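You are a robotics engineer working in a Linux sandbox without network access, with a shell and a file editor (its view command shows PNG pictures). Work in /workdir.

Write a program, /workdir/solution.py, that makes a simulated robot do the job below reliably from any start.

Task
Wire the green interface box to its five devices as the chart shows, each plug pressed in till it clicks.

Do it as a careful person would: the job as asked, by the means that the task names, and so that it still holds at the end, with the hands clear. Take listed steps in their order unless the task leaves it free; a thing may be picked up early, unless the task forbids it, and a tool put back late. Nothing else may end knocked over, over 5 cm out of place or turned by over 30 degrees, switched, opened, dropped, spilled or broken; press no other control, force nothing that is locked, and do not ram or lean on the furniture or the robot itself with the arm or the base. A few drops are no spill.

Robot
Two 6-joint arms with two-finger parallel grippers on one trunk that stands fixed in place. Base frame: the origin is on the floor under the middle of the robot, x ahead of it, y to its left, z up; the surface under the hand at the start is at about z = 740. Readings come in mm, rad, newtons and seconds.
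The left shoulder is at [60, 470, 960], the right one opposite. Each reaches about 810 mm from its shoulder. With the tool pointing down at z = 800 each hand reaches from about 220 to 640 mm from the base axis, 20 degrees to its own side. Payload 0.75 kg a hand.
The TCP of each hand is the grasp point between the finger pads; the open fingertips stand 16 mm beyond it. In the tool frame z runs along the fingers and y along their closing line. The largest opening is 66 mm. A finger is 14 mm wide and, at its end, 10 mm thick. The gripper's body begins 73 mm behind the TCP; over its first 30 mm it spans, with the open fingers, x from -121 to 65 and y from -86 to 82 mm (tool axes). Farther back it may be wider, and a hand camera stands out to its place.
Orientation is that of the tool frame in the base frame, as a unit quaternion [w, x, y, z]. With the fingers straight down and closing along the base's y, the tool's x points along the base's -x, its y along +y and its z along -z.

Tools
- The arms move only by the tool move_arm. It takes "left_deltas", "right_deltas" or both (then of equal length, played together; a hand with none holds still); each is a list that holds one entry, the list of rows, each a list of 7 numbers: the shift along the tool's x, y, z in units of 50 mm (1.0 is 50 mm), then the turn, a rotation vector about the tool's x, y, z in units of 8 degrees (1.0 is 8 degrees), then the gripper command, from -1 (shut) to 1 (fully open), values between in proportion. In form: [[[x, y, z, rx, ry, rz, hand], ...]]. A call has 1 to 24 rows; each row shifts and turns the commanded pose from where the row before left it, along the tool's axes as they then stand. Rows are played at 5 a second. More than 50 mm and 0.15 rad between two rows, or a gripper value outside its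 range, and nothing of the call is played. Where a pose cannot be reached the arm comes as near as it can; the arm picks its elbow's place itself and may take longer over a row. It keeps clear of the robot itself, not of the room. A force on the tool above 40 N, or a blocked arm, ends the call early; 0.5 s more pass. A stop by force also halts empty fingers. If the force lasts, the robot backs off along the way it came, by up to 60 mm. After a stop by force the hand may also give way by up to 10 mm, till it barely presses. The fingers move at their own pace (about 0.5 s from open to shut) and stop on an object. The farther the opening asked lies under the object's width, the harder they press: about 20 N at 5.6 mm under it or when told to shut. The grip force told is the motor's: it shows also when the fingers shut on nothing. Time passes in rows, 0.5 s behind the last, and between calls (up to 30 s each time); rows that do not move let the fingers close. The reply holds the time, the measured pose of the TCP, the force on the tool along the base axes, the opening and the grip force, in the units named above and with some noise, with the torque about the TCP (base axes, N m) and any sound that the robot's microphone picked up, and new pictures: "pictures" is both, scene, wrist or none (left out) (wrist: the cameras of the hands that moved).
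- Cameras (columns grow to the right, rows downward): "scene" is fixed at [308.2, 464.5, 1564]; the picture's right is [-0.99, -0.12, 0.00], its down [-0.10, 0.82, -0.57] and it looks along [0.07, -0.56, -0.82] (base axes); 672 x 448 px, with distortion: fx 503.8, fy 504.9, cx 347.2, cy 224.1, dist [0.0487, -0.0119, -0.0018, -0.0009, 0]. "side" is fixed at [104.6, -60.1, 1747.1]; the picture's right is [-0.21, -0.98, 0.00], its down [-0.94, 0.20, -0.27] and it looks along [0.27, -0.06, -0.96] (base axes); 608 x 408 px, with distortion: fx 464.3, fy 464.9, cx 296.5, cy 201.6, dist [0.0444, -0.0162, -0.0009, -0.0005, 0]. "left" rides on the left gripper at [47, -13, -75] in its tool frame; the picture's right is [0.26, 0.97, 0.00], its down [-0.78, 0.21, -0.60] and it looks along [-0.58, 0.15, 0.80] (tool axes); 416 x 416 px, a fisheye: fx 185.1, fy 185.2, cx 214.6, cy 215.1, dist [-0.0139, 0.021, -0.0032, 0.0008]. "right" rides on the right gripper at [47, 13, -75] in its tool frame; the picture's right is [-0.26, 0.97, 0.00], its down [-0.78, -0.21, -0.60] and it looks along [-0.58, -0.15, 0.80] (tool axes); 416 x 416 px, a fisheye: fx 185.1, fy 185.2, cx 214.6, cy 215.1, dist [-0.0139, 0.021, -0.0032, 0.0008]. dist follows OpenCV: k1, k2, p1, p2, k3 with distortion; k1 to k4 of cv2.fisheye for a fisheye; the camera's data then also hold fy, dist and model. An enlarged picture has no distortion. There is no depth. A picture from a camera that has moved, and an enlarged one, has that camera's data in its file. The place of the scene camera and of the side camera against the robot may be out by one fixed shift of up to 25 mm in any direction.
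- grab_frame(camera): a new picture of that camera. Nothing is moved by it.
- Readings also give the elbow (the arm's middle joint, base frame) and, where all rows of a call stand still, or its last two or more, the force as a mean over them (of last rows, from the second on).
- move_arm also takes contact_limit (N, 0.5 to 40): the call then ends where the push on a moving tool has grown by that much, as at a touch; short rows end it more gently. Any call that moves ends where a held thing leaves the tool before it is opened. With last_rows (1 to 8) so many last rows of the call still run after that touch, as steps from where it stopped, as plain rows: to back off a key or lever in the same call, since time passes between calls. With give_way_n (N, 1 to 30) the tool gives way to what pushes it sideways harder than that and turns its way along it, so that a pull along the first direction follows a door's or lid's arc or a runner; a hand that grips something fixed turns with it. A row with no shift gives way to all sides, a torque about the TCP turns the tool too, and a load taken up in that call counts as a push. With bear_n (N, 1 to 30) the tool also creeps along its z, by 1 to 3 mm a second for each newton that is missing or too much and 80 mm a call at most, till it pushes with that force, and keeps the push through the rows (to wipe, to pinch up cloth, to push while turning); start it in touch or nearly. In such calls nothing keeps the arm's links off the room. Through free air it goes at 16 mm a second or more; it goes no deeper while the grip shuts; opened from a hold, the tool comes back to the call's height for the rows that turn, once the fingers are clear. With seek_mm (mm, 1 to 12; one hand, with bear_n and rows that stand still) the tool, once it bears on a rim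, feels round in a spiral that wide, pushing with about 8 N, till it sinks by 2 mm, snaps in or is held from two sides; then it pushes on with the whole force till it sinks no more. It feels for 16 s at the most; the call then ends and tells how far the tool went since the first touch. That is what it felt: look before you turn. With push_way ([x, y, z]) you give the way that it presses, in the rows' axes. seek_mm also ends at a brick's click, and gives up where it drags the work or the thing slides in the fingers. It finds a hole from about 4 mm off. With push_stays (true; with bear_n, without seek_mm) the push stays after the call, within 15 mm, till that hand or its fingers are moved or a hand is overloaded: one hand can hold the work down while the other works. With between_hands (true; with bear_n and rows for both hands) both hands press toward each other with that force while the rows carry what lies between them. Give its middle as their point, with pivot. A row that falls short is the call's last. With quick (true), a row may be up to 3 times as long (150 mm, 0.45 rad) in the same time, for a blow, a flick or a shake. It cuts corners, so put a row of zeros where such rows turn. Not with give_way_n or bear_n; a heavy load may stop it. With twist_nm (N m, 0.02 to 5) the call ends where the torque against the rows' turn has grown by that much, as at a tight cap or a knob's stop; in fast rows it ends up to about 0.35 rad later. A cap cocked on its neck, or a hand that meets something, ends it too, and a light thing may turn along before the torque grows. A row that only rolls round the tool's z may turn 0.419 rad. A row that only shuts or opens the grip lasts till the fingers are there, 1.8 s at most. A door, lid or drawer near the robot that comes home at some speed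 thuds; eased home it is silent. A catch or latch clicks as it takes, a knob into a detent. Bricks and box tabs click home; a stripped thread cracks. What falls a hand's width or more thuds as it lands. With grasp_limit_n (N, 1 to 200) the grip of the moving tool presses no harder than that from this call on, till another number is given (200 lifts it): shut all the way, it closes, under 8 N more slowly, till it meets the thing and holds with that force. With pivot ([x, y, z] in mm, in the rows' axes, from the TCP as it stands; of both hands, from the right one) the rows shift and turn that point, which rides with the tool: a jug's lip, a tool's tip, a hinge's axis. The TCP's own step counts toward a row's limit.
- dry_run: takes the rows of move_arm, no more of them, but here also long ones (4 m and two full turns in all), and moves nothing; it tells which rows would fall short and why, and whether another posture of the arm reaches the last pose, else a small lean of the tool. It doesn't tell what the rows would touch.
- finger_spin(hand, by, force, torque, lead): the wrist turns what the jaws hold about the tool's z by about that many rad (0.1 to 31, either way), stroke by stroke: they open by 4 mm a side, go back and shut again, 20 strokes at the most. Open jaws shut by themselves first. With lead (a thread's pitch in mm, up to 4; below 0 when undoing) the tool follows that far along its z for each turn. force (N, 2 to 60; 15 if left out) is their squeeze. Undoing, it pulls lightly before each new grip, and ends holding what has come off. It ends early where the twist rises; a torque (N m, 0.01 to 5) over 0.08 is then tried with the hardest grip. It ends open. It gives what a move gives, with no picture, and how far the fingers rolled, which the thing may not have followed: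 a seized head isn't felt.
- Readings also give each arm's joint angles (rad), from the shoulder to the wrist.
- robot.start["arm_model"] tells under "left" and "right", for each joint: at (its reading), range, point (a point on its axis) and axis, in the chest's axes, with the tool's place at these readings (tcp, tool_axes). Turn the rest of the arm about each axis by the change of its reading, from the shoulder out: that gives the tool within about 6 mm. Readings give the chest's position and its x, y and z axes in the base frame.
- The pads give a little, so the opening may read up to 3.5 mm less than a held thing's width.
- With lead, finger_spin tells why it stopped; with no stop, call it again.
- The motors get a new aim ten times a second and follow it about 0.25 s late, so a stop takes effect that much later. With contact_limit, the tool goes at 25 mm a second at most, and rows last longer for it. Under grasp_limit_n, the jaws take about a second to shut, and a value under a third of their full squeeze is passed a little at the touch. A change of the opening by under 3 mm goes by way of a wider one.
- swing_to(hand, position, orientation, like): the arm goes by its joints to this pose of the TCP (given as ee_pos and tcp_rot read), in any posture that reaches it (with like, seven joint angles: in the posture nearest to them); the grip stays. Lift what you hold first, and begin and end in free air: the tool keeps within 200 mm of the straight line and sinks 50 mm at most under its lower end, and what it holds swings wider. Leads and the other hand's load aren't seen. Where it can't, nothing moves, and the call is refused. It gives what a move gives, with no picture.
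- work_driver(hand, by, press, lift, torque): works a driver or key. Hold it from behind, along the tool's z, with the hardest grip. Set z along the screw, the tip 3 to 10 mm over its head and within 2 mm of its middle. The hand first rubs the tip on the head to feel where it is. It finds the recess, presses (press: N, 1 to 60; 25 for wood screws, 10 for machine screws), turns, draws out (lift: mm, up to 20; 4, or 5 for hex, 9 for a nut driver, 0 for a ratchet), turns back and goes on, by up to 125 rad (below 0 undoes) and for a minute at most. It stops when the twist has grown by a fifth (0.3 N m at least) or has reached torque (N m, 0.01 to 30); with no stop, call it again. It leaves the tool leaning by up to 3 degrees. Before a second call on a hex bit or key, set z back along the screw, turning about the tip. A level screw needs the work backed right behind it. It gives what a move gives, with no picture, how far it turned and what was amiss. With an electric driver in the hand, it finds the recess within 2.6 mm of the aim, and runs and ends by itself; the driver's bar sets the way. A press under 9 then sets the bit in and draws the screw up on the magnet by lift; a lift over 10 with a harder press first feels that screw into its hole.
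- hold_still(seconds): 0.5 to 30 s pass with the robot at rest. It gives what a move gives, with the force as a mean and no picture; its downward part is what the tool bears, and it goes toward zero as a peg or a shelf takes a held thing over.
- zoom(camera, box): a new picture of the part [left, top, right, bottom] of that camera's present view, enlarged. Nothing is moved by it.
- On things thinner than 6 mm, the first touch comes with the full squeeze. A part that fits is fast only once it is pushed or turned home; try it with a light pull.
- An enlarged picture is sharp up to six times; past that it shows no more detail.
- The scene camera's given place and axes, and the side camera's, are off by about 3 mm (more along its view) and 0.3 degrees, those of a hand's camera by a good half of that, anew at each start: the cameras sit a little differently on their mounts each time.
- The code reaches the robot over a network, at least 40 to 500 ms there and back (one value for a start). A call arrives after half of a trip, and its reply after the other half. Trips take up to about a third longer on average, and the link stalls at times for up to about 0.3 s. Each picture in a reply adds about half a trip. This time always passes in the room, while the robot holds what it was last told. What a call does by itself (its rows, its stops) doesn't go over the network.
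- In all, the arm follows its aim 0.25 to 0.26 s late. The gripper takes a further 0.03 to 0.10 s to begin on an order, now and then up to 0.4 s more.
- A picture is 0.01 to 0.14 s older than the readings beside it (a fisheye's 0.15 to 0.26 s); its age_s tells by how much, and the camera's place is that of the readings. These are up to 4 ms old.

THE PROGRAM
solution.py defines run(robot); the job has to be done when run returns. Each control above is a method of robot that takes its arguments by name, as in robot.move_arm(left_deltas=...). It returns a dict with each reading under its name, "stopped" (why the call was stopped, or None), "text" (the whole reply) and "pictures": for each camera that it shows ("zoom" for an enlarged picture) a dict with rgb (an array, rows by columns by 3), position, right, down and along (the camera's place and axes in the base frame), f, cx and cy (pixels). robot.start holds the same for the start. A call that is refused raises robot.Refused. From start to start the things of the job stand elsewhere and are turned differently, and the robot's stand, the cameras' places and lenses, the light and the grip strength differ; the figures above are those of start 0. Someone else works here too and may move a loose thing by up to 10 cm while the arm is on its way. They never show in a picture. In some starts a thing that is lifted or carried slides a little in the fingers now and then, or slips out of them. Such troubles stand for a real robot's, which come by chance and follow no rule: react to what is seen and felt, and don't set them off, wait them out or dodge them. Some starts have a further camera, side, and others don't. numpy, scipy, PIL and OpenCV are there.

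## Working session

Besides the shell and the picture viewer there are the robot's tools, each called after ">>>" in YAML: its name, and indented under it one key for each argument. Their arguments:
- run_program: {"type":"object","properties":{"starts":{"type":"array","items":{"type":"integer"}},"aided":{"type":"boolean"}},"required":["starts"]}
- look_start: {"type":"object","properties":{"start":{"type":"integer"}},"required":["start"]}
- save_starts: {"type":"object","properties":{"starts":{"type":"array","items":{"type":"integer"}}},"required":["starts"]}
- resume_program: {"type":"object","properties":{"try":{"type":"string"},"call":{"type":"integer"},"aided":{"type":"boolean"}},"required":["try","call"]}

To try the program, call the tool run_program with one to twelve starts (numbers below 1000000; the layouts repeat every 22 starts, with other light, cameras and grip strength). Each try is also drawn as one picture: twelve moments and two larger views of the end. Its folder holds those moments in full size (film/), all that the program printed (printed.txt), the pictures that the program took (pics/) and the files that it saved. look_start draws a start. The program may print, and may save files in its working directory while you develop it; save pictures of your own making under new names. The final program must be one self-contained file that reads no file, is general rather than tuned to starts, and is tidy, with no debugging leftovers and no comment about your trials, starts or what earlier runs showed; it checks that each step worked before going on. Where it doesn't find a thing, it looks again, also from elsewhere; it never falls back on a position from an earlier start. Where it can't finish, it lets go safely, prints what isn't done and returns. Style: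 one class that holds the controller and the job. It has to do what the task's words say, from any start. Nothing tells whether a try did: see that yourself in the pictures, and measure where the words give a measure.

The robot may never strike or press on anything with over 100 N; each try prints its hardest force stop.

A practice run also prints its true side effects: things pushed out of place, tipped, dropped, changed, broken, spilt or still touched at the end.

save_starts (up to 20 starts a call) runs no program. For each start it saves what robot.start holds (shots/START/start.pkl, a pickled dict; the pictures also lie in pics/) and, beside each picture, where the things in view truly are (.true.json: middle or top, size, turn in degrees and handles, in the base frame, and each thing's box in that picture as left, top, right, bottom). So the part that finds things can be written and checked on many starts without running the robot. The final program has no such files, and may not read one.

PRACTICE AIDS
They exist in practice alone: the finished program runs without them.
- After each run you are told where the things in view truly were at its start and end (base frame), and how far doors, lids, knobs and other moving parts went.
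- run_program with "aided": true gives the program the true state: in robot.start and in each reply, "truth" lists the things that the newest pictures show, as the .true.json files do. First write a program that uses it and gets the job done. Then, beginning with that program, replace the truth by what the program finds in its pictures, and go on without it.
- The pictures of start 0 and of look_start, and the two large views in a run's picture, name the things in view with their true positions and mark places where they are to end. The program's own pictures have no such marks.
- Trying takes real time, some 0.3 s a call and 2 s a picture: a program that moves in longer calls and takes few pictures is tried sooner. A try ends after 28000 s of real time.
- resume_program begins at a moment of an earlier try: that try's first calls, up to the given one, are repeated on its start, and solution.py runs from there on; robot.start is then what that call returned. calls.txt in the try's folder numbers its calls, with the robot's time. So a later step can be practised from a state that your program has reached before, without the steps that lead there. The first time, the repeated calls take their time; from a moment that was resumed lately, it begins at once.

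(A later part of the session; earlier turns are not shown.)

```bash
cd /workdir; sed -n 1,420p src/c_job.py
```

```text
# ---------------------------------------------------------------- the controller and the job

class Wiring:
    """Drives the two arms and wires the box. A step that fails raises RuntimeError and is tried again."""

    def __init__(self, robot):
        self.robot = robot
        self.state = robot.start
        self.aim = {hand: self.read_pose(hand) for hand in SIDE}
        self.opening = dict.fromkeys(SIDE, 66.0)
        self.lens = {hand: robot.start['pictures'][hand] for hand in SIDE}
        self.mount = {hand: inv(self.read_pose(hand)) @ camera_pose(self.lens[hand]) for hand in SIDE}
        self.zero = {hand: np.zeros(6) for hand in SIDE}        # true joint angles less their readings
        self.way = {hand: np.ones(6) for hand in SIDE}          # each joint's last direction
        self.lag = {hand: np.zeros(6) for hand in SIDE}         # and how far it then trailed its command
        self.bias = {hand: [] for hand in SIDE}                 # how far off its hole an entered nose seemed
        self.hand = 'left'      # the hand at work
        self.parked = set()
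        self.holds = {}         # hand -> (tip, axis) of the plug in it, in tool axes
        self.sounds = set()
        self.sockets = {}       # name -> place
        self.leads = {}         # colour -> (port, device)
        self.loose = {}         # colour -> [(score, tip, direction)] as last seen
        self.courses = {}       # colour -> points along a lead that lies on the bench
        self.plugged = {}       # socket name -> colour
        self.setbacks = {}      # colour -> failed steps
        self.misses = []        # grasps that failed: (tip, hand, style)
        self.tried = []         # approaches that were used: (socket name, yaw)
        self.front = 0.0        # x up to which the bench is known to reach toward the robot

    @property
    def held(self):
        return self.holds[self.hand]

    # ------------------------------------------------------------ readings and pictures

    def call(self, control, **arguments):
        try:
            reply = getattr(self.robot, control)(**arguments)
        except self.robot.Refused as refusal:
            raise RuntimeError(f'{control} was refused: {refusal}') from refusal
        if 'left_ee_pos' in reply:
            self.state = reply
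        for line in reply['text'].splitlines():
            self.sounds.update(sound for sound in ('snap', 'click', 'pop') if 'heard' in line and sound in line)
        return reply

    def read_pose(self, hand):
        w, x, y, z = self.state[f'{hand}_tcp_rot']
        return pose(Rotation.from_quat([x, y, z, w]).as_matrix(), self.state[f'{hand}_ee_pos'])

    def joints(self, hand, read=None):
        """The true joint angles that go with a pose as the robot reads it, by default the present one."""
        read = self.read_pose(hand) if read is None else read
        return posture_near(hand, read, np.delete(self.state[f'{hand}_joint angles'], 2)) + self.zero[hand]

    def command(self, hand):
        return self.joints(hand, self.aim[hand])

    def tool(self):
        return forward(self.hand, self.joints(self.hand))

    def gripping(self):
        return self.opening[self.hand] == 0 and 10 < self.state[f'{self.hand}_gripper_width'] < 17

    def take(self, control, **arguments):
        """A picture from the working hand, with the joint angles at which it was taken."""
        hand = self.hand
        picture, = self.call(control, camera=hand, **arguments)['pictures'].values()
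        q = self.joints(hand, camera_pose(picture) @ inv(self.mount[hand]))
        return dict(taken_from(picture, forward(hand, q) @ self.mount[hand]), hand=hand, joints=q)

    def zoom(self, point, radius):
        """An enlarged picture of what lies round a point."""
        view = taken_from(self.lens[self.hand], self.tool() @ self.mount[self.hand])
        half = int(np.clip(view['f'] * radius / norm(point - view['position']), 34, 100))
        size = np.array(view['rgb'].shape[1::-1])
        column, row = np.clip(project(view, point), half, size - 1 - half).astype(int).tolist()
        return self.take('zoom', box=[column - half, row - half, column + half, row + half])

    # ------------------------------------------------------------ moving

    def reach(self, hand, tools):
        """The postures along a short way, their least leeway, and the wrist's least bend."""
        first = postures(hand, tools[0])[0]
        stages = np.array([posture_near(hand, tool, first) for tool in tools])
        read = stages - self.zero[hand]
        nearest = min(place(forward(hand, q), HAND_OUTLINE)[:, 0].min() for q in read)
        room = min((read - JOINT_LOW).min(), (JOINT_HIGH - read).min(), read[:, 2].min() - 0.4,
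                   1.6 - abs(stages - first).max(), (nearest - STAND_FRONT) / 100)
        return stages, room, read[:, 4].min()

    def move(self, hands, control, **arguments):
        self.parked -= set(hands)
        stopped = self.call(control, **arguments)['stopped']
        if stopped:
            self.aim.update({hand: self.read_pose(hand) for hand in hands})
            raise RuntimeError(f'the arm was {stopped}')

    def rows(self, hand, commands):
        """The rows that lead an arm's command through the given postures."""
        rows = []
        for q in commands:
            goal = forward(hand, q - self.zero[hand])
            step = inv(self.aim[hand]) @ goal
            turn = rotation_vector(step[:3, :3])
            count = int(max(norm(step[:3, 3]) / 45, norm(turn) / 0.14)) + 1
            for i in range(count):
                shift = rotation(turn * i / count).T @ step[:3, 3] / count
                rows.append(np.r_[shift / 50, turn / count / (8 * DEG), self.opening[hand] / 33 - 1].tolist())
            self.aim[hand] = goal
        return rows

    def play(self, paths):
        """Play paths of postures, one for each hand that moves and all of one length, and come to rest."""
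        rows = {f'{hand}_deltas': self.rows(hand, [*path, path[-1], path[-1]]) for hand, path in paths.items()}
        for first in range(0, max(map(len, rows.values())), 24):
            self.move(paths, 'move_arm', **{name: [part[first:first + 24]] for name, part in rows.items()})

    def fingers(self, opening):
        self.opening[self.hand] = opening
        self.play({self.hand: [self.command(self.hand)]})

    def note_lag(self, hand, before, want):
        """Note how far the joints that went the way they should trail their command."""
        q = self.joints(hand)
        moved = (q - before) * want * LEVER > 0.6
        self.way[hand] = np.where(moved, want, self.way[hand])
        self.lag[hand] = np.where(moved, self.command(hand) - q, self.lag[hand])

    def use(self, hand):
        """Make this the working hand. The other one is parked unless it holds a plug."""
        other, = set(SIDE) - {hand}
        if other not in self.holds:
            self.park(other)
        self.hand = hand

    def park(self, hand):
        if hand not in self.parked:
            self.swing(hand, self.view_posture(hand, [270, 440 * SIDE[hand], 1070], 30))
            self.parked.add(hand)

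    def swing(self, hand, q):
        """Go through free air to a posture."""
        before, read = self.joints(hand), q - self.zero[hand]
        goal = forward(hand, read)
        x, y, z, w = Rotation.from_matrix(goal[:3, :3]).as_quat().tolist()
        self.move([hand], 'swing_to', hand=hand, position=goal[:3, 3].tolist(), orientation=[w, x, y, z],
                  like=np.insert(read, 2, 0).tolist())
        self.aim[hand] = goal
        self.call('hold_still', seconds=0.5)
        self.note_lag(hand, before, np.sign(q - before) * (abs(q - before) > 0.04))

    def backed_off(self, hand, q):
        """The posture a little way behind another one, along the fingers."""
        tool = forward(hand, q)
        for back in (80, 40):
            stages, room, bend = self.reach(hand, (tool, shifted(tool, -back * tool[:3, 2])))
            if room > 0.03 and bend > 0.12:
                return stages[-1]
        return q

    def route(self, hand, end):
        """The corners of a plug's way to a posture: well in front of the sockets, tilting in its lead's plane."""
        start = self.command(hand)
        first, last = self.backed_off(hand, start), self.backed_off(hand, end)
        halfway = (first + last) / 2
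        lying, upright = sorted((forward(hand, q) for q in (first, last)), key=lambda tool: tool[2, 2])
        middle = np.clip((lying[:3, 3] + upright[:3, 3]) / 2, [0, -999, BENCH + 150], [self.row_x() - 160, 999, 9999])
        turn = (yaw_of(upright) - yaw_of(lying) + np.pi) % (2 * np.pi) - np.pi
        shares = (0.2, 0.45, 0.7) if upright[2, 2] - lying[2, 2] > 0.2 else ()
        for axes in [facing(yaw_of(lying) + share * turn, 32 * DEG) for share in shares] + [forward(hand, halfway)[:3, :3]]:
            (via,), room, bend = self.reach(hand, [pose(axes, middle)])
            if room > 0.1 and bend > 0.3 and abs(via - halfway).max() < 1.7:
                return np.array([start, first, via, last, end])
        return np.array([start, first, halfway, last, end])

    def carry(self, ends):
        """Take the held plugs to their postures, in step if there are two."""
        routes = {hand: self.route(hand, end) for hand, end in ends.items()}
        lengths = np.max([abs(np.diff(route, axis=0)) @ np.maximum(LEVER / 30, 1 / 0.135) for route in routes.values()], 0)
        self.play({hand: np.vstack([np.linspace(a, b, int(length) + 2)[1:] for a, b, length in zip(route, route[1:], lengths)])
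                   for hand, route in routes.items()})
        for hand, (*_, last, end) in routes.items():
            if abs(self.joints(hand) - end).max() > 0.15:
                self.aim.update({hand: self.read_pose(hand) for hand in ends})
                raise RuntimeError(f'the {hand} arm has fallen short')
            self.note_lag(hand, last, np.sign(end - last) * (abs(end - last) > 0.04))

    def steer(self, goal, pace=15.0, touching=False):
        """Bring the tool to a pose, leading each joint by what its friction swallows."""
        hand, q, here = self.hand, self.joints(self.hand), self.tool()
        step, lag = posture_near(hand, goal, q) - q, self.command(hand) - q
        reverses = np.sign(step) != self.way[hand]
        want = np.sign(step) * (abs(step) * LEVER > np.where(reverses, 0.6, 0.15))
        needed = self.lag[hand] + reverses * want * DEAD_BAND
        lead = lag + 0.85 * want * np.maximum(want * (needed - lag), 0)
        turn, shift = rotation_vector(here[:3, :3].T @ goal[:3, :3]), goal[:3, 3] - here[:3, 3]
        count = int(max(norm(shift) / pace, norm(turn) / 0.08)) + 1
        path = [q]
        for share in np.arange(1, count + 1) / count:
            stage = pose(here[:3, :3] @ rotation(turn * share), here[:3, 3] + share * shift)
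            path.append(posture_near(hand, stage, path[-1]))
        self.play({hand: path[1:] + lead})
        if not touching:
            self.note_lag(hand, q, want)

    def shift(self, shift, pace, touching=False):
        self.steer(shifted(self.tool(), shift), pace, touching)

    def sink(self, goal, way, start):
        """From `start` short of a pose, go along `way` till something is touched. Gives how far short that is."""
        def short():
            return (goal - self.tool())[:3, 3] @ way

        def push():
            return (forward(self.hand, self.command(self.hand)) - self.tool())[:3, 3] @ way

        self.steer(shifted(goal, -start * way), pace=4, touching=True)
        free = push()
        for _ in range(12):
            if short() < -3 or push() > free + 2.5:
                break
            self.steer(shifted(goal, (2.5 - short()) * way), pace=3, touching=True)
        self.relax()
        return short()

    def relax(self):
        """Take back whatever the arm presses with."""
        hand = self.hand
        self.play({hand: [self.joints(hand) + self.lag[hand] - 0.5 * self.way[hand] * DEAD_BAND]})

    def view_posture(self, hand, eye, ahead):
        """The posture with the camera at `eye` and the bench `ahead` of it clear of the fingers."""
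        axes = facing(0, np.arctan2(eye[2] - BENCH - 30, ahead) + 3 * DEG) @ about_z(15 * DEG * SIDE[hand])
        return postures(hand, pose(axes, eye - axes @ self.mount[hand][:3, 3]))[0]

    # ------------------------------------------------------------ looking about

    def stand_over(self, x, y, ahead):
        self.use('left' if y > 0 else 'right')
        self.swing(self.hand, self.view_posture(self.hand, [x, y, 1035], ahead))

    def look(self, x, y, ahead):
        self.stand_over(x, y, ahead)
        return self.take('grab_frame')

    @staticmethod
    def sockets_in(picture):
        return find_sockets(picture, np.array([530, picture['position'][1], BENCH + 55]), (120, 330))

    @staticmethod
    def plugs_in(picture, colours):
        return find_plugs(picture, colours, np.array([370, picture['position'][1], BENCH + BODY_RADIUS]), (210, 300))

    def calibrate(self, pictures):
        """Find the joints' zero errors that make all pictures agree on where things lie."""
        marks = []
        for picture in pictures:
            marks.append({name: point for name, (_, point) in self.sockets_in(picture).items()})
            for colour, plugs in self.plugs_in(picture, list(TINT)).items():
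                marks[-1].update({(colour, direction[1] > 0): tip - GRIP_AT * direction
                                  for score, tip, direction in plugs[::-1] if score > 0.55})

        def cameras(x):
            zero = dict(zip(SIDE, x.reshape(2, 6) * ZERO_ERROR))
            return [forward(p['hand'], p['joints'] + zero[p['hand']]) @ self.mount[p['hand']] for p in pictures]

        def misfit(x):
            spots = {}
            for picture, camera, seen in zip(pictures, cameras(x), marks):
                change = camera @ inv(camera_pose(picture))
                for name, point in seen.items():
                    spots.setdefault(name, []).append(onto_level(camera[:3, 3], place(change, point), point[2])[:2])
            gaps = [(a - b) * np.sqrt(2 * np.log1p((a - b) @ (a - b) / 150) / len(group)) / (norm(a - b) + 1e-6)
                    * (1.2 if name in PORTS else 2.4) for name, group in spots.items() for a, b in combinations(group, 2)]
            return np.concatenate([x, *gaps])

        x = least_squares(misfit, np.zeros(12)).x
        self.zero = dict(zip(SIDE, x.reshape(2, 6) * ZERO_ERROR))
        return [taken_from(picture, camera) for picture, camera in zip(pictures, cameras(x))]

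    def survey(self):
        """Look over the bench with both hands and note the sockets and the plugs."""
        views = ((350, 60, 190), (370, 270, 170), (310, 290, 40), (300, 110, 60))
        pictures = self.calibrate([self.look(x, y * side, ahead) for side in (1, -1) for x, y, ahead in views])
        for picture in pictures:
            self.note_plugs(picture, list(TINT))
        self.front = min([plug[1][0] for plugs in self.loose.values() for plug in plugs] + [330])
        merits, more = {}, [(400, 380), (330, 170), (330, -170), (400, -400), (410, -80)]
        while pictures or (more and len(self.sockets) < len(SOCKET_HEIGHT)):
            picture = pictures.pop() if pictures else self.look(*more.pop(), 150)
            found = self.sockets_in(picture)
            for name, (score, point) in found.items():
                middle = found['port 3'][1] if name in PORTS else point
                merit = (0.5 if name in PORTS else min(score, 0.5)) - norm(middle - picture['position']) / 1000
                if merit > merits.get(name, -9):
                    merits[name], self.sockets[name] = merit, point

    def study_chart(self):
        middle = self.sockets['port 3']
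        for (back, ahead), aside in product(((200, 750), (130, 500), (260, 1200)), (-40, 110, -190)):
            picture = self.look(middle[0] - back, middle[1] + aside, ahead)
            rows = read_chart(picture, middle + [190, 0, 80])
            if rows:
                self.leads = {colour: (port, device) for port, (colour, device) in zip(PORTS, rows)}
                self.setbacks = dict.fromkeys(self.leads, 0)
                return
        raise RuntimeError('the chart cannot be read')

    def free_ends(self, colour):
        return [name for name in self.leads[colour] if name not in self.plugged]

    def row_x(self):
        return np.median([point[0] for point in self.sockets.values()])

    def note_plugs(self, picture, colours, least=0.45):
        """Update the loose plugs from a picture of the bench."""
        eye = picture['position']
        for colour, plugs in self.plugs_in(picture, colours).items():
            seated = [self.sockets[name] + 25 * UP for name in self.plugged if self.plugged[name] == colour]
            fresh = [(score - norm(tip - eye) / 2000, tip, direction) for score, tip, direction in plugs if score > least
                     and all(angle_between(tip - 30 * direction - eye, point - eye) > 5 * DEG for point in seated)]
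            merged = []
            for plug in sorted(fresh + self.loose.get(colour, []), key=lambda plug: -plug[0]):
                if all(norm(plug[1] - other[1]) > 80 for other in merged):
                    merged.append(plug)
            self.loose[colour] = merged[:2 - len(seated)]

    def search(self, colours):
        """Look over the bench for the loose plugs, from more places if need be, and trace the leads between them."""
        self.loose = {colour: [] for colour in colours}
        pictures, middle = [], self.sockets['port 3'][1] + 30
        for (least, back, ahead), aside in product(((0.45, 235, 40), (0.3, 160, 70)), (260, -260, 90, -90, 420, -420)):
            missing = [colour for colour in colours if len(self.loose[colour]) < len(self.free_ends(colour))]
            if len(pictures) >= 2 and not missing:
                break
            pictures.append(self.look(self.row_x() - back, np.clip(middle + aside, -450, 450), ahead))
            self.note_plugs(pictures[-1], colours if least > 0.4 else missing, least)
        self.courses = {}
        for colour, plugs in self.loose.items():
            if len(plugs) == 2:
                ends = [tip - 28 * direction for _, tip, direction in plugs]
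                self.courses[colour] = trace_lead(pictures, colour, *ends, 160)[0]

    def outline_of(self, colour):
        """Points along a lead and its plugs, as far as they are known to lie on the bench."""
        plugs = [tip - np.outer(np.arange(0, TAIL_END, 2), direction) for _, tip, direction in self.loose[colour]]
        return np.vstack([self.courses.get(colour, np.zeros((0, 3))), *plugs])

    def hidden_length(self, colour):
        """How much of a lead lies under others, from a close look at each place where it meets one."""
        course = self.courses[colour]
        others = np.vstack([self.outline_of(other) for other in self.loose if other != colour] + [np.zeros((1, 3))])
        gaps, hidden = gaps_to(course, others), 0
        while gaps.min() < 7:
            middle = gaps.argmin()
            first, last = max(middle - 35, 0), min(middle + 35, len(course) - 1)
            self.stand_over(max(course[middle, 0] - 50, 290), course[middle, 1], 50)
            _, shown = trace_lead([self.zoom(course[middle], 75)], colour, course[first], course[last], 30)
            hidden += 1.5 * ramp(shown[5:-5], 0.6, 0.2).sum()
            gaps[max(middle - 28, 0):middle + 28] = 99
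        return hidden

    def crowding(self, colour, point):
        """How much other leads are in the way of fingers that take a plug at a point."""
        others = [self.outline_of(other) for other in self.loose if other != colour and self.loose[other]]
        return sum(ramp(gaps_to(point[None], outline)[0], 35, 20) for outline in others)

    # ------------------------------------------------------------ planning

    def clearance(self, tool):
        """The least gap between the gripper's body and the bench or the things on it."""
        posts = []
        for name, point in self.sockets.items():
            posts.append((point[0] - 11, point[1], 44, point[2]) if name in PORTS else (*point[:2], 28, point[2]))
            if name == 'warning lamp':
                posts.append((point[0] + 40, point[1], 22, point[2] + 50))
            if name in self.plugged:
                posts.append((*point[:2], 8, point[2] + 90))
        posts, points = np.array(posts), place(tool, HAND_OUTLINE)
        beside = norm(points[:, None, :2] - posts[:, :2], axis=2) - posts[:, 2]
        return min(np.maximum(beside, points[:, None, 2] - posts[:, 3]).min(), points[:, 2].min() - BENCH)

    @staticmethod
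    def grasp_pose(tip, direction, tilt, lean=0.0, skew=0.0):
        """The fingers astride a lying plug, slanted toward its tip, their ends level with its underside.

        lean tips the hand to one side; skew turns it against the plug, which swings round as the fingers shut.
        """
        yaw = np.arctan2(direction[1], direction[0]) + skew
        axes = rotation(lean * heading(yaw)) @ facing(yaw + np.pi, np.pi / 2 + tilt)
        return pose(axes, tip - GRIP_AT * direction - 10.5 * axes[:, 2])

    def grasps(self, hand, tip, direction, tilts):
        """Ways to take a plug that have not failed there, best first: (cost, style, posture above it)."""
        out, missed = [], [style for where, who, style in self.misses if who == hand and norm(where - tip) < 25]
        for angles in product(tilts, (0, 8, -8), (0, 17, -17, 34, -34, 50, -50)):
            tilt, lean, skew = style = tuple(np.array(angles) * DEG)
            tool = self.grasp_pose(tip, direction, *style)
            stages, room, bend = self.reach(hand, (tool, shifted(tool, 40 * UP), shifted(tool, -110 * tool[:3, 2])))
            gap, failures = self.clearance(tool), sum(abs(tilt - other[0]) < 7 * DEG for other in missed)
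            if room > 0.03 and bend > 0.12 and gap > 4 and failures < 3:
                cost = (4 * abs(lean) + 3 * abs(tilt - 27 * DEG) + 2 * abs(skew) + 2 * skew ** 2 + 2 * ramp(gap, 20, 0)
                        + ramp(room, 0.2, 0) + ramp(bend, 0.4, 0.1) + 2 * missed.count(style))
                out.append((cost, style, stages[-1]))
        return sorted(out, key=cost_of)

    @staticmethod
    def over_socket(point, normal, yaw, held, height):
        """The tool's pose with the held plug's tip `height` over a socket and its axis in line."""
        tip, axis = held
        axes = facing(yaw, np.arctan2(axis[2], axis[0]))
        axes = align(axes @ axis, -normal) @ axes
        return pose(axes, point + height * normal - axes @ tip)

    def approaches(self, hand, name, held):
        """Ways to come at a socket that leave room for the other hand, best first: (cost, yaw, posture before it)."""
        out, point = [], self.sockets[name]
        for yaw in np.arange(-40, 25, 8) * DEG * SIDE[hand]:
```

```bash
cd /workdir; sed -n '421,$p' src/c_job.py
```

```text
            tool = self.over_socket(point, UP, yaw, held, -NOSE_END)
            stages, room, bend = self.reach(hand, (tool, shifted(tool, 45 * UP), shifted(tool, -70 * tool[:3, 2]),
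                                                   shifted(tool, 62 * UP - 28 * heading(yaw))))
            gap = self.clearance(tool)
            if room > 0.1 and bend > 0.2 and gap > 0:
                cost = (2 * yaw ** 2 + 2 * ramp(gap, 20, 0) + ramp(room, 0.4, 0.1) + 2 * ramp(bend, 0.55, 0.2)
                        + 2 * sum(name == tried and abs(yaw - other) < 10 * DEG for tried, other in self.tried))
                out.append((cost, yaw, stages[-1]))
        return sorted(out, key=cost_of)

    @staticmethod
    def carry_cost(hand, start, end):
        """A long turn twists the lead."""
        path = [forward(hand, q)[:3, :3] for q in np.linspace(start, end, 5)]
        return 0.8 * sum(norm(rotation_vector(a.T @ b)) for a, b in zip(path, path[1:])) + 0.1 * abs(end - start).sum()

    def plan(self, hands, tip, direction, name):
        """The best way to take a plug straight to a socket: (cost, hand, grasp). No way costs 15."""
        options = [(15, None, None)]
        for hand in hands:
            approaches = self.approaches(hand, name, USUAL_HOLD)[:4]
            for grasp in self.grasps(hand, tip, direction, TILTS_TO_PLUG)[:3] if approaches else ():
                options += [(grasp[0] + approach[0] + self.carry_cost(hand, grasp[-1], approach[-1]), hand, grasp)
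                            for approach in approaches]
        return min(options, key=cost_of)

    def plan_both(self, colour):
        """A plug for each hand, the harder one first, if that can be done: [(hand, plug, grasp, socket name)]."""
        plugs = sorted(self.loose[colour], key=lambda plug: -plug[1][1])
        names = sorted(self.free_ends(colour), key=lambda name: -self.sockets[name][1])
        if len(plugs) < 2 or plugs[0][1][1] - plugs[1][1][1] < 440:
            return []
        tasks = [(hand, plug, self.plan([hand], *plug[1:], name)[2], name) for hand, plug, name in zip(SIDE, plugs, names)]
        return sorted(tasks, key=lambda task: -task[2][0]) if all(task[2] for task in tasks) else []

    def choose_end(self, colour):
        """Which of a lead's plugs goes into which socket next, so that the other one is drawn along, not pushed."""
        options, ends, plugs = [], self.free_ends(colour), self.loose[colour]
        for plug, name in product(plugs, ends):
            total = self.plan(SIDE, *plug[1:], name)[0] + norm(plug[1] - self.sockets[name]) / 150
            for other, last in zip([p for p in plugs if p is not plug], [n for n in ends if n != name]):
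                away = flat(other[1] - self.sockets[name])
                drawn, pushed = max(norm(away) - 440, 0), max(440 - norm(away), 0)
                tip, direction = other[1] + (pushed - drawn) * unit(away), unit(unit(away) + 0.3 * other[2])
                total += (0.5 * self.plan(SIDE, tip, direction, last)[0] + norm(other[1] - self.sockets[last]) / 150
                          + drawn / 100 + pushed / 20)
            options.append((total, plug, name))
        return min(options, key=cost_of)[1:]

    def plan_one(self, colour):
        """One plug for one hand. With no socket named, it is only to be laid at a better place."""
        plug, name = self.choose_end(colour)
        _, hand, grasp = self.plan(SIDE, *plug[1:], name)
        if hand:
            return [(hand, plug, grasp, name)]
        ways = [(grasp[0] + self.resting_place(colour, hand, grasp[-1], USUAL_HOLD)[0], hand, grasp)
                for hand in SIDE for grasp in self.grasps(hand, *plug[1:], TILTS_TO_MOVE)[:1]]
        if not ways:
            raise RuntimeError(f'no hand can take the {colour} plug')
        _, hand, grasp = min(ways, key=cost_of)
        return [(hand, plug, grasp, None)]

    def laying_pose(self, tip, direction, held):
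        axes = self.grasp_pose(tip, direction, np.clip(np.arctan2(held[1][2], held[1][0]), -0.3, 0.55))[:3, :3]
        return pose(axes, tip - axes @ held[0])

    def resting_place(self, colour, hand, start, held):
        """Where a hand can lay a plug so that it can be taken to a socket: (cost, posture above, pose)."""
        here = forward(hand, start)[:3, 3]
        ends = [self.sockets[name] for name in self.leads[colour] if name in self.plugged]
        ends += [self.read_pose(other)[:3, 3] for other in self.holds if other != hand]
        ends += sorted((tip for _, tip, _ in self.loose[colour]), key=lambda tip: -norm(tip - here))
        anchor = ends[0] if ends else np.array([self.row_x(), 0, 0])
        span = 350 if len(self.free_ends(colour)) == 1 else 470
        spots = []
        for x, y in product(np.arange(max(self.front, 260), self.row_x() - 120, 30), range(-420, 421, 40)):
            spot = np.array([x, y, BENCH + BODY_RADIUS])
            spots.append((abs(norm(flat(spot - anchor)) - span) / 25 + 3 * self.crowding(colour, spot)
                          + norm(spot - here) / 200, spot))
        options = [(99, None, None)]
        for cost, spot in sorted(spots, key=cost_of)[:20]:
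            direction = unit(flat(spot - anchor))
            tip = spot + GRIP_AT * direction
            tool = self.laying_pose(tip, direction, held)
            stages, room, bend = self.reach(hand, (tool, shifted(tool, -70 * tool[:3, 2]), shifted(tool, 40 * UP)))
            if room > 0.03 and bend > 0.12 and self.clearance(tool) > 4:
                onward = min(self.plan(SIDE, tip, direction, name)[0] for name in self.free_ends(colour))
                options.append((cost + self.carry_cost(hand, start, stages[-1]) + onward, stages[-1], tool))
        return min(options, key=cost_of)

    # ------------------------------------------------------------ taking a plug and laying it down

    def measure_lying(self, colour, tip, direction, spread):
        tip, direction, quality = fit_plug(self.zoom(tip - 24 * direction, 40), colour, tip, direction, spread)
        if quality < 0.25:
            raise RuntimeError(f'the {colour} plug is not seen clearly')
        return tip, direction

    def pick(self, hand, colour, plug, grasp):
        (_, tip, direction), (_, style, above) = plug, grasp
        self.use(hand)
        self.misses.append((tip, hand, style))
        self.swing(hand, above)
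        near = find_plugs(self.take('grab_frame'), [colour], tip - GRIP_AT * direction, (80, 80), 1.2)[colour]
        near = [other for other in near if other[0] > 0.25 and norm(other[1] - tip) < 40 and other[2] @ direction > 0.9]
        if not near:
            raise RuntimeError(f'the {colour} plug is no longer where it was seen')
        tip, direction = self.measure_lying(colour, *near[0][1:], (2.5, 10, 5, 4))
        self.misses.pop()
        grasps = self.grasps(hand, tip, direction, TILTS_TO_PLUG if style[0] > 20 * DEG else TILTS_TO_MOVE)
        self.misses.append((tip, hand, grasps[0][1] if grasps else style))
        if not grasps:
            raise RuntimeError(f'the {hand} hand cannot take the {colour} plug')
        if grasps[0][1] != style:
            _, style, above = grasps[0]
            self.swing(hand, above)
        self.opening[hand] = 24 + 0.6 * abs(style[2]) / DEG
        for back in (55, 20):
            goal = self.grasp_pose(tip, direction, *style)
            self.steer(shifted(goal, -back * goal[:3, 2]))
            tip, direction = self.measure_lying(colour, tip, direction, (2, 4, 3, 2))
        goal = self.grasp_pose(tip, direction, *style)
        short = self.sink(goal, goal[:3, 2], 12)
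        if short > 12.5:
            raise RuntimeError(f'something bars the way to the {colour} plug')
        if style[2]:
            self.fingers(21)
            self.sink(goal, goal[:3, 2], short - 1)
        tool, turned = self.tool(), about_z(style[2]) @ direction
        self.fingers(0)
        self.holds[hand] = (place(inv(tool), tip + GRIP_AT * (turned - direction)) * [1, 0, 1],
                            unit(tool[:3, :3].T @ turned * [1, 0, 1]))
        self.shift(40 * UP, pace=10)
        self.inspect(colour)
        self.misses.pop()

    def inspect(self, colour):
        middle = place(self.tool(), self.held[0] - 20 * self.held[1])
        self.measure_held(self.zoom(middle, 34), colour, (2.5, 3, 5, 2))

    def measure_held(self, picture, colour, spread, visible=None):
        """Measure the plug in the fingers, searching wider if it has slid."""
        if not self.gripping():
            raise RuntimeError(f'the {colour} plug is not in the fingers')
        tool, fits = forward(self.hand, picture['joints']), []
        for trial in (spread, (5, 4, 10, 2.5)):
            fits.append(fit_plug(picture, colour, place(tool, self.held[0]), tool[:3, :3] @ self.held[1], trial, visible))
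            if fits[-1][2] > 0.45:
                break
        tip, axis, quality = max(fits, key=lambda fit: fit[2])
        if quality < 0.25:
            raise RuntimeError(f'the {colour} plug is not seen in the fingers')
        self.holds[self.hand] = place(inv(tool), tip), tool[:3, :3].T @ axis

    def lay_down(self, colour, in_place):
        """Lay the held plug on the bench: straight down if it has only just been lifted, else at a good place."""
        tool = self.tool()
        tip, direction = place(tool, self.held[0]), tool[:3, :3] @ self.held[1]
        if in_place and tip[2] < BENCH + 70 and direction[2] > -0.5:
            tool = shifted(tool, (BENCH + BODY_RADIUS - (tip - GRIP_AT * direction)[2]) * UP)
        else:
            _, above, tool = self.resting_place(colour, self.hand, self.joints(self.hand), self.held)
            if above is None:
                raise RuntimeError(f'there is no place to lay the {colour} plug')
            self.carry({self.hand: above})
        self.steer(shifted(tool, 25 * UP))
        self.sink(shifted(tool, -3 * UP), -UP, 15)
        self.loose[colour].append((0, place(tool, self.held[0]), tool[:3, :3] @ self.held[1]))
        self.let_go()

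    def let_go(self):
        self.holds.pop(self.hand, None)
        self.fingers(max(self.opening[self.hand], 27))
        if self.tool()[2, 3] < BENCH + 170:
            back = -self.tool()[:3, 2]
            self.shift(30 * back, pace=8)
            self.shift(80 * back + 30 * UP, pace=20)
        self.park(self.hand)

    # ------------------------------------------------------------ plugging it in

    def check_hold(self, hand):
        tip, axis = self.holds[hand]
        if not (14 * DEG < np.arctan2(axis[2], axis[0]) < 50 * DEG and 23 < (tip - [0, 0, 10.5]) @ axis < 45):
            raise RuntimeError(f'the plug sits badly in the {hand} hand')

    def bring(self, targets):
        """Carry each hand's plug to just in front of its socket. Gives the hands' headings."""
        yaws, ends = {}, {}
        for hand, name in targets.items():
            self.check_hold(hand)
            ways = [(cost + self.carry_cost(hand, self.joints(hand), end), yaw, end)
                    for cost, yaw, end in self.approaches(hand, name, self.holds[hand])]
            if not ways:
                raise RuntimeError(f'{name} cannot be reached with the plug held so')
            _, yaws[hand], ends[hand] = min(ways, key=cost_of)
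            self.tried.append((name, yaws[hand]))
        self.carry(ends)
        return yaws

    def locate(self, name):
        """The socket's place and axis as the working hand sees them."""
        row = {other: self.sockets[other] for other in (PORTS if name in PORTS else [name])}
        for shift in ((0, 0, 0), (-10, 15, 25), (0, -30, 15)):
            if any(shift):
                self.shift(np.array(shift), pace=10)
            for spot in find_socket_again(self.take('grab_frame'), name, row, self.plugged):
                point, normal, quality = fit_ring(self.zoom(spot, 28), spot, UP, (3, 10, 1.5, 1.5))
                if quality > 0.36:
                    return point, normal
        raise RuntimeError(f'{name} is not seen clearly')

    def gauge(self, colour, point, normal, slack=1.0):
        """Measure plug and socket in one picture. Gives the socket's place and axis."""
        top, bottom = place(self.tool(), self.held[0] - 45 * self.held[1]), point - 10 * normal
        picture = self.zoom((top + bottom) / 2, 0.5 * norm(top - bottom) + 2)
        self.measure_held(picture, colour, (1.5, 1.5, 2.5, 1), lambda points: (points - point) @ normal > 0.5)
        tool = forward(self.hand, picture['joints'])
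        tip, axis = place(tool, self.held[0]), tool[:3, :3] @ self.held[1]
        found, turned, quality = fit_ring(picture, point, normal, (slack, 1.5 * slack, 1.0, 1.0),
                                          lambda points: ~behind_plug(points, picture['position'], tip, axis))
        return (found, unit(turned + normal)) if quality > 0.25 else (point, normal)

    def tip_offset(self, point, normal, back=0.0):
        """The held plug, `back` from its tip, against the socket: (offset from its axis, height)."""
        offset = place(self.tool(), self.held[0] - back * self.held[1]) - point
        bias = np.sum(self.bias[self.hand], 0) / (len(self.bias[self.hand]) + 0.3)
        return across(offset, normal) - bias, offset @ normal

    def clicked(self):
        return bool(self.sounds & CLICKS)

    def insert(self, hand, colour, name, yaw):
        """Plug in what a hand holds, and let go. A plug that has clicked is never pulled at."""
        self.use(hand)
        self.sounds -= CLICKS
        try:
            self.guide(colour, name, yaw)
        except RuntimeError:
            if not self.clicked():
                raise
        self.plugged[name] = colour
        del self.holds[hand]
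        self.relax()
        self.let_go()

    def guide(self, colour, name, yaw):
        """Lead the plug into its socket by sight. If it lands on the rim, try a little to either side."""
        point, normal = self.locate(name)
        self.steer(self.over_socket(point, normal, yaw, self.held, 27))
        point, normal = self.gauge(colour, point, normal, 2.5)
        for ahead in (0, 1.2, -1.2, 0, 2.2, -2.2):
            self.check_hold(self.hand)
            self.steer(self.over_socket(point, normal, yaw, self.held, 12), pace=8)
            point, normal = self.lower(colour, *self.gauge(colour, point, normal, 1.5), ahead * heading(yaw))
            self.press(colour, point, normal, ahead * heading(yaw))
            if self.clicked():
                return
            self.relax()
            self.shift((16 - self.tip_offset(point, normal)[1]) * normal, pace=6)
            point, normal = self.gauge(colour, point, normal, 1.5)
        raise RuntimeError(f'the {colour} plug does not go into {name}')

    def lower(self, colour, point, normal, trial):
        """Bring the nose down to the mouth of the hole, centring it step by step."""
        for step in range(6):
            offset, height = self.tip_offset(point, normal)
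            miss = norm(offset - trial)
            if height < 1.8 or (height < 6 and miss < 0.7 + 0.15 * step):
                break
            self.shift(trial - offset - max(0.6 * (height - 3), 0.7) * normal, pace=3)
            point, normal = self.gauge(colour, point, normal)
        offset, height = self.tip_offset(point, normal)
        self.shift(trial - offset - (height + 2) * normal, pace=2, touching=True)
        return point, normal

    def press(self, colour, point, normal, trial):
        """Press along the socket's axis, a few newtons at a time, till the plug clicks or is seen to miss."""
        hand = self.hand
        travel = jacobian(hand, self.joints(hand))
        compliance = travel @ (travel / STIFFNESS).T
        for step in range(14):
            offset, _ = self.tip_offset(point, normal, min(11 * step, GRIP_AT))
            force = -2.2 * normal - 0.7 * np.linalg.solve(compliance, offset - trial)
            self.play({hand: [self.command(hand) + travel.T @ force / STIFFNESS]})
            if step in (2, 4) or self.clicked():
                point, normal = self.gauge(colour, point, normal)
                offset, height = self.tip_offset(point, normal)
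                if self.clicked():
                    seeming = across(place(self.tool(), self.held[0]) - point, normal)
                    self.bias[hand] += [0.8 * seeming] if norm(seeming) < 4.5 else []
                    return
                if height < -1.2:
                    trial = offset
                elif step == 4 or height > 0.2:
                    return

    # ------------------------------------------------------------ the job

    def connect(self, colour):
        """Take a lead's free plugs, both at once where that can be done, and put them into their sockets."""
        if not self.loose[colour]:
            raise RuntimeError(f'no {colour} plug is in sight')
        tasks = self.plan_both(colour) or self.plan_one(colour)
        for hand, plug, grasp, name in tasks:
            self.pick(hand, colour, plug, grasp)
            self.loose[colour] = [other for other in self.loose[colour] if other is not plug]
            if name is None:
                self.setbacks[colour] += 1
                self.lay_down(colour, in_place=False)
                return
        targets = {hand: name for hand, _, _, name in tasks}
        for hand, yaw in self.bring(targets).items():
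            try:
                self.insert(hand, colour, targets[hand], yaw)
            except RuntimeError:
                self.setbacks[colour] += 1
                self.withdraw()

    def withdraw(self):
        """Get the working hand away from a socket."""
        self.relax()
        if self.hand in self.holds and self.gripping():
            self.shift(max(BENCH + 140 - self.tool()[2, 3], 0) * UP, pace=10)
        else:
            self.let_go()

    def free_hand(self, hand, colour):
        """Lay down what a hand still holds, and park it."""
        for attempt in range(3):
            self.hand = hand
            with suppress(RuntimeError):
                self.relax()
                if hand in self.holds and self.gripping() and attempt < 2:
                    self.lay_down(colour, in_place=True)
                else:
                    self.let_go()
                return

    def next_lead(self, colours):
        """A lead that is half plugged, else one that lies on top, near the sockets. One that gives trouble waits."""
        self.search(colours)
        ranks = {}
        for colour, plugs in self.loose.items():
            free = len(self.free_ends(colour))
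            ranks[colour] = 0.3 * self.setbacks[colour] + 2 * (free - len(plugs)) + free
            for _, tip, direction in plugs:
                ranks[colour] += (0.4 * min(self.crowding(colour, tip - GRIP_AT * direction), 1) - tip[0] / 1000) / len(plugs)
            if colour in self.courses:
                ranks[colour] += 1.8 * ramp(self.hidden_length(colour), 0.5, 3) + 0.6 * (not self.plan_both(colour))
        return min(ranks, key=ranks.get)

    def stands_in(self, name):
        """Whether a socket's plug is seen standing in it from where the working hand is."""
        point = self.sockets[name]
        tip, _, quality = fit_plug(self.zoom(point + 15 * UP, 45), self.plugged[name], point - 10 * UP, -UP,
                                   (6, 8, 1.5, 1.5), lambda points: points[:, 2] > point[2] + 0.5)
        return quality > 0.35

    def check_plugs(self):
        """Look at every plug that was put in, and forget those that are no longer there."""
        for names in (['gas valve', 'wire sensor', 'flow switch'], PORTS, ['crash sensor', 'warning lamp']):
            middle = np.mean([self.sockets[name] for name in names], 0)
            unseen = [name for name in names if name in self.plugged]
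            for back, aside in ((190, 0), (150, 70), (150, -70)):
                if unseen:
                    self.stand_over(middle[0] - back, middle[1] + aside, back + 140)
                    unseen = [name for name in unseen if not self.stands_in(name)]
            for name in unseen:
                del self.plugged[name]

    def prepare(self):
        self.survey()
        self.study_chart()

    def unfinished(self):
        return [colour for colour in self.leads if self.free_ends(colour) and self.setbacks[colour] < 10]

    def wire(self):
        for _ in range(3):
            while colours := self.unfinished():
                colour = colours[0]
                try:
                    colour = self.next_lead(colours)
                    self.connect(colour)
                except RuntimeError:
                    self.setbacks[colour] += 1
                for hand in sorted(set(SIDE) - self.parked, key=lambda hand: hand in self.holds):
                    self.free_hand(hand, colour)
            self.check_plugs()
            if not self.unfinished():
                break
        for hand in SIDE:
            self.park(hand)


def run(robot):
    job = Wiring(robot)
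    job.prepare()
    job.wire()
```

```bash
cd /workdir; cat src/z_dev.py; cat dev/sol.py; cat dev/t1.py; cat dev/ed.py; cat dev/s.py; cat dev/show.sh; cat dev/v.py; ls; ls runs | tail -20
```

```text
# ================= development wrapper =================
import pickle as _pk, time as _time, traceback as _tb, os as _os
np.set_printoptions(precision=1, suppress=True, linewidth=200)
_LOG = []; _N = [0, 0]; _OUT = open('dev.txt', 'w')
def say(*a): print(_N[0], *a, file=_OUT, flush=True)
def _wrap(name, show):
    f = globals()[name]
    def g(picture, *a, **k):
        r = f(picture, *a, **k); n = picture.get('n')
        args = [x for x in a if not callable(x)]
        _LOG.append((name, n, args, r, camera_pose(picture))); say('   ', name, f'#{n}', show(args, r)); return r
    globals()[name] = g
_wrap('fit_plug', lambda a, r: f'q{r[2]:.2f} at {r[0]} d{r[0]-a[1]} turn {angle_between(r[1],a[2])/DEG:.1f} pitch {np.arcsin(r[1][2])/DEG:.0f}')
_wrap('fit_ring', lambda a, r: f'q{r[2]:.2f} at {r[0]} d{r[0]-a[0]} n{r[1][:2]/DEG}')
_wrap('find_socket_again', lambda a, r: ' '.join(str((p-a[1][a[0]])[:2]) for p in r))
_wrap('find_plugs', lambda a, r: ' '.join(f'{c[:3]}{p[0]*100:.0f}({p[1][0]:.0f},{p[1][1]:.0f},{np.arctan2(p[2][1],p[2][0])/DEG:.0f})' for c in r for p in r[c]))
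_wrap('find_sockets', lambda a, r: ' '.join(f'{k[0]+k[-1]}{v[0]*100:.0f}({v[1][0]:.0f},{v[1][1]:.0f})' for k, v in r.items()))
_wrap('read_chart', lambda a, r: len(r))
_trace = trace_lead
def trace_lead(pictures, colour, *a):
    r = _trace(pictures, colour, *a); _LOG.append(('trace', pictures[0]['n'], colour, a, r, [(p['n'], camera_pose(p)) for p in pictures])); return r
class Dev(Wiring):
    def call(self, control, **k):
        _N[0] += 1; r = super().call(control, **k)
        for p in r.get('pictures', {}).values(): p['n'] = _N[1]; _N[1] += 1
        hs = [k['hand']] if 'hand' in k else [h for h in SIDE if h + '_deltas' in k]
        extra = [l for l in r['text'].split('\n') if not (l.split(':')[0] in r and l.startswith(('left', 'right', 'chest', 'clock'))) and not l.startswith('stops so far')]
        for h in hs:
            say(control[:4], h[0], 'p', forward(h, self.joints(h))[:3, 3], 'F', np.round(r[h + '_contact_force']).astype(int).tolist(), 'w', r[h + '_gripper_width'], *extra)
            _LOG.append(('move', _N[0], h, {a: b for a, b in r.items() if a.startswith(h) or a == 'clock'}, self.aim[h].copy()))
        if 'pop' in r['text']: say('NOTE pop')
        if 'thud' in r['text']: say('NOTE thud')
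        return r
    def steer(self, goal, pace=15.0, touching=False):
        hand = self.hand; q = self.joints(hand); t = posture_near(hand, goal, q); way = self.way[hand].copy()
        super().steer(goal, pace, touching); q1 = self.joints(hand); tip = self.held[0] if hand in self.holds else np.zeros(3)
        miss = place(self.tool(), tip) - place(goal, tip)
        _LOG.append(('steer', _N[0], hand, q, t, q1, self.command(hand), touching, way, miss)); say('      miss', miss)
    def gauge(self, colour, *a):
        r = super().gauge(colour, *a); ac, hh = self.tip_offset(*r); ax = self.tool()[:3, :3] @ self.held[1]
        say('      GAUGE across', ac[:2], f'h {hh:.1f} tilt', (np.cross(ax, -r[1]) / DEG)[:2], 'held', self.held[0], f'{np.arctan2(self.held[1][2], self.held[1][0])/DEG:.1f}'); return r
    def calibrate(self, p):
        r = super().calibrate(p); say('ZERO', self.zero['left'] / DEG, self.zero['right'] / DEG); return r
    def save(self):
        _pk.dump({k: v for k, v in self.__dict__.items() if k != 'robot'}, open(f'state_{_N[0]}.pkl', 'wb')); _pk.dump(_LOG, open('log.pkl', 'wb'))
    def next_lead(self, colours):
        self.save(); say('CONNECT', f"t={self.state['clock']:.0f}")
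        try: c = super().next_lead(colours)
        except RuntimeError as e: say('SETBACK', e); raise
        say('LEAD', c); _LOG.append(('courses', _N[0], dict(self.courses), dict(self.loose)))
        if SURVEY: raise KeyboardInterrupt
        return c
    def hidden_length(self, colour):
        r = super().hidden_length(colour)
        if r: say('HIDDEN', f'{colour[:3]}{r:.0f}')
        return r
    def sink(self, *a):
        r = super().sink(*a); say('SANK', f'{r:.1f}'); return r
    def study_chart(self):
        super().study_chart(); say('CHART', self.leads)
        if [c[:3] + p[-1] + d[0] for c, (p, d) in self.leads.items()] != ['red1c', 'yel2g', 'blu3w', 'bla4w', 'gre5f']: say('NOTE wrong chart')
    def connect(self, colour):
        try: return super().connect(colour)
        except RuntimeError as e: say('SETBACK', e); raise
    def check_plugs(self, *a):
        self.save(); say('CONNECT check'); return super().check_plugs(*a)
    def pick(self, hand, colour, plug, grasp):
        say('PICK', hand, colour, plug[1][:2], f'{np.arctan2(plug[2][1], plug[2][0])/DEG:.0f}', 'cost %.1f' % grasp[0], grasp[2]); super().pick(hand, colour, plug, grasp)
        say('PICKED', self.held[0], f'{np.arctan2(self.held[1][2], self.held[1][0])/DEG:.1f}', 'w', self.state[hand + '_gripper_width'])
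    def measure_lying(self, colour, tip, direction, spread):
        if spread[0] == 2 and self.misses[-1] is not getattr(self, 'said', None):
            self.said = self.misses[-1]; say('STYLE', 't%.0fl%.0fs%.0f' % tuple(np.array(self.misses[-1][2]) / DEG))
        return super().measure_lying(colour, tip, direction, spread)
    def press(self, *a):
        super().press(*a); say('PRESSED', self.clicked())
    def lay_down(self, *a, **k):
        say('LAY', self.hand, *a, k)
        try: super().lay_down(*a, **k)
        except RuntimeError as e: say('NOTE', e); raise
    def insert(self, hand, colour, name, yaw):
        say('INSERT', hand, f'{yaw/DEG:.0f}', name)
        try: super().insert(hand, colour, name, yaw)
        except RuntimeError as e: say('SETBACK', e); raise
        say('SEATED', name, 'bias', self.bias[self.hand][-1:])
def run(robot):
    t0 = _time.time()
    if RESUME:
        w = Dev(robot); w.__dict__.update(_pk.load(open(f'/workdir/runs/{RESUME[0]}/state_{RESUME[1]}.pkl', 'rb'))); _N[0] = RESUME[1]
    else: w = Dev(robot)
    try:
        if not RESUME: w.prepare()
        w.wire()
    except KeyboardInterrupt: pass
    except Exception as e:
        say('CRASH', _tb.format_exc()); print('FAILED', repr(e)[:150])
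    finally:
        _pk.dump(_LOG, open('log.pkl', 'wb')); print(len(w.plugged), 'plugged; setbacks', sum(w.setbacks.values()), f'real {_time.time()-t0:.0f}s')
exec(''.join(open('/workdir/src/'+f).read() for f in ('a_geometry.py','b_vision.py','c_job.py')))
import pickle,json,glob,time
np.set_printoptions(precision=1,suppress=True,linewidth=200)
RIG={'gas valve':(544,343),'wire sensor':(544,256),'flow switch':(544,170),**{f'port {i+1}':(554,58-44*i) for i in range(5)},'crash sensor':(546,-252),'warning lamp':(532,-360)}
def offline(s,dx=0,dy=0):
    class R: start=pickle.load(open(f'/workdir/shots/{s}/start.pkl','rb'))
    w=Wiring(R); w.sockets={k:np.array([v[0]+dx,v[1]+dy,BENCH+SOCKET_HEIGHT[k]]) for k,v in RIG.items()}; return w
from pics import loadpic
from mont import mont
class Run:
    def __init__(s,pre):
        s.dir=sorted(glob.glob(f'/workdir/runs/{pre}')+glob.glob(f'/workdir/runs/{pre}_*'))[0]; s.files=[f for f in sorted(glob.glob(s.dir+'/pics/*.png'),key=lambda f:int(f.split('/')[-1].split('_')[0])) if '/000_' not in f]
        s.log=pickle.load(open(s.dir+'/log.pkl','rb'))
    def state(s,n):
        w=offline(0); w.__dict__.update(pickle.load(open(f'{s.dir}/state_{n}.pkl','rb'))); return w
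    def pic(s,n):
        p=loadpic(s.files[n]); C=[l[4] for l in s.log if l[0][:2]=='fi' and l[1]==n and len(l)>4]
        return taken_from(p,C[-1]) if C else p
    def show(s,n,marks=True,scale=1):
        p=s.pic(n); im=cv2.resize(p['rgb'][...,::-1],None,fx=scale,fy=scale,interpolation=cv2.INTER_CUBIC)
        for l in s.log:
            if marks and l[1]==n and l[0] in('fit_plug','fit_ring'):
                P=(plug_outline(*l[3][:2],p['position'],l[2][0]) if l[0]=='fit_plug' else ring_outline(*l[3][:2],p['position']))[0]
                for u in project(p,P): cv2.circle(im,tuple(int(v) for v in ((u+.5)*scale-.5)*16),14,(255,0,255) if l[0]=='fit_ring' else (0,255,255),-1,cv2.LINE_AA,4)
        return im
from sol import *
# offline check of the plans on all layouts, from the true plug places
OFF={0:(0,-100),2:(0,-100),5:(-50,-100),9:(-50,-100),11:(0,-50),8:(0,50)}
def plugs(s):
    T={}
    for f in glob.glob(f'/workdir/shots/{s}/pics/*.true.json'):
        for t in json.load(open(f))['things']: T[(t['name'],tuple(t.get('centre',[0])))]=t
    out={}
    for (n,p),t in T.items():
        if n.endswith(' plug'):
            c=n.split()[0]; ld=[v for k,v in T.items() if k[0]==c+' lead'][0]
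            e=min(ld['corners'],key=lambda e:norm(np.subtract(e,p))); d=unit(flat(np.subtract(p,e)))
            out.setdefault(c,[]).append((1,np.array(p)+26.5*d,d))
    return out,[t for (n,p),t in T.items() if 'gas' in n or 'flow' in n or 'crash' in n]
if __name__=='__main__':
  for s in range(22):
    w=offline(s,*OFF.get(s,(0,0))); w.loose,dev=plugs(s); w.front=260
    w.leads={'red': ('port 1', 'crash sensor'), 'yellow': ('port 2', 'gas valve'),'blue': ('port 3', 'wire sensor'), 'black': ('port 4', 'warning lamp'),'green': ('port 5', 'flow switch')}
    w.setbacks=dict.fromkeys(w.leads,0); line=f'{s} '; t0=time.time()
    while c:=w.next_lead():
        T=w.plan_both(c) or w.plan_one(c)
        line+=f' {c[:3]}:'+'/'.join(h[0]+('t%.0fl%.0fs%.0f'%tuple(np.array(g[1])/DEG)).replace('t27','').replace('l0','').replace('s0','')+('' if len(T)==2 else '>'+str(n)) for h,p,g,n in T)
        for n in w.leads[c]: w.plugged[n]=c
    print(line,f'{time.time()-t0:.1f}s')
def edit(f,*pairs):
    f='/workdir/src/'+f; s=open(f).read()
    for a,b in zip(pairs[::2],pairs[1::2]):
        if isinstance(a,tuple):
            i=s.index(a[0]); j=s.index(a[1],i+1); s=s[:i]+b+s[j:]
        else:
            assert s.count(a)==1,(s.count(a),a); s=s.replace(a,b)
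    open(f,'w').write(s)
import sys,glob,re
for d in sorted(sum((glob.glob(f'/workdir/runs/{a}*') for a in sys.argv[1:]),[])):
    print('==',d.split('/')[-1]); line=''; g=None; pre=None
    for l in open(d+'/dev.txt'):
        t=re.sub(r' +',' ',l.strip()).split(' ',2)
        if len(t)<2: continue
        k=t[1]; rest=t[2] if len(t)>2 else ''
        if k=='CONNECT':
            if line: print(line)
            line=f'{t[0]}'+(' check' if 'check' in rest else '')
        elif k in('LEAD','HIDDEN'): line+=' '+rest
        elif k=='PICK':
            m=re.match(r'(\w+) \w+ \[(.*?)\] (\S+) cost',rest); line+=f' {m[1][0]}({",".join(str(round(float(v))) for v in m[2].split())},{m[3]})'
        elif k=='STYLE': line+=rest.replace('t27','').replace('l0','').replace('s0','')
        elif k=='PICKED':
            m=re.match(r'\[(.*?)\] (\S+) w (\S+)',rest); v=[round(float(x)) for x in m[1].split()]; line+=f' h{v[0]},{v[2]},{round(float(m[2]))}'+(f' w{m[3]}' if not 13.0<float(m[3])<14.4 else '')
        elif k=='INSERT': n=rest.split(' ',2)[2]; line+=' >'+(n[0]+n[-1] if n[0]=='p' else n.split()[0])
        elif k=='PRESSED': line+='+' if rest=='True' else 'x'
        elif k=='SETBACK': line+=' !'+rest.replace('the ','').replace('plug ','')[:60]
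        elif k=='LAY': line+=' LAY'
        elif k in('CRASH','NOTE'): line+=' '+k+' '+(rest[:80] if k=='NOTE' else '')
    print(line)
#!/bin/bash
# show.sh run a b [width] [exclude]
awk -v a=$2 -v b=$3 '$1>=a && $1<=b' /workdir/runs/${1/_/_start}/dev.txt | grep -v -E "${5:-xxxx}" | sed 's/  */ /g; s/the readings are from.*//' | cut -c1-${4:-130}
# v.py cols size marks run n1 n2 ... [run n ...]
from sol import *; import sys
ims=[];lab=[]
for a in sys.argv[4:]:
    if '_' in a: r=Run(a.replace('_','_start')); continue
    im=r.show(int(a),int(sys.argv[3]),1); k=int(sys.argv[2])/im.shape[1]; ims.append(r.show(int(a),int(sys.argv[3]),k)); lab.append(a)
mont(ims,int(sys.argv[1]),'/workdir/out/a.png',1,lab)
__pycache__
build.sh
dev
out
pics
runs
shots
solution.py
src
src_v1
src_v2
src_v3
start0
019_start29
019_start36
019_start40
019_start43
020_start49
020_start51
020_start52
020_start58
020_start59
020_start61
020_start62
020_start65
021_start44
021_start49
021_start51
021_start52
021_start53
021_start58
021_start62
021_start65
```

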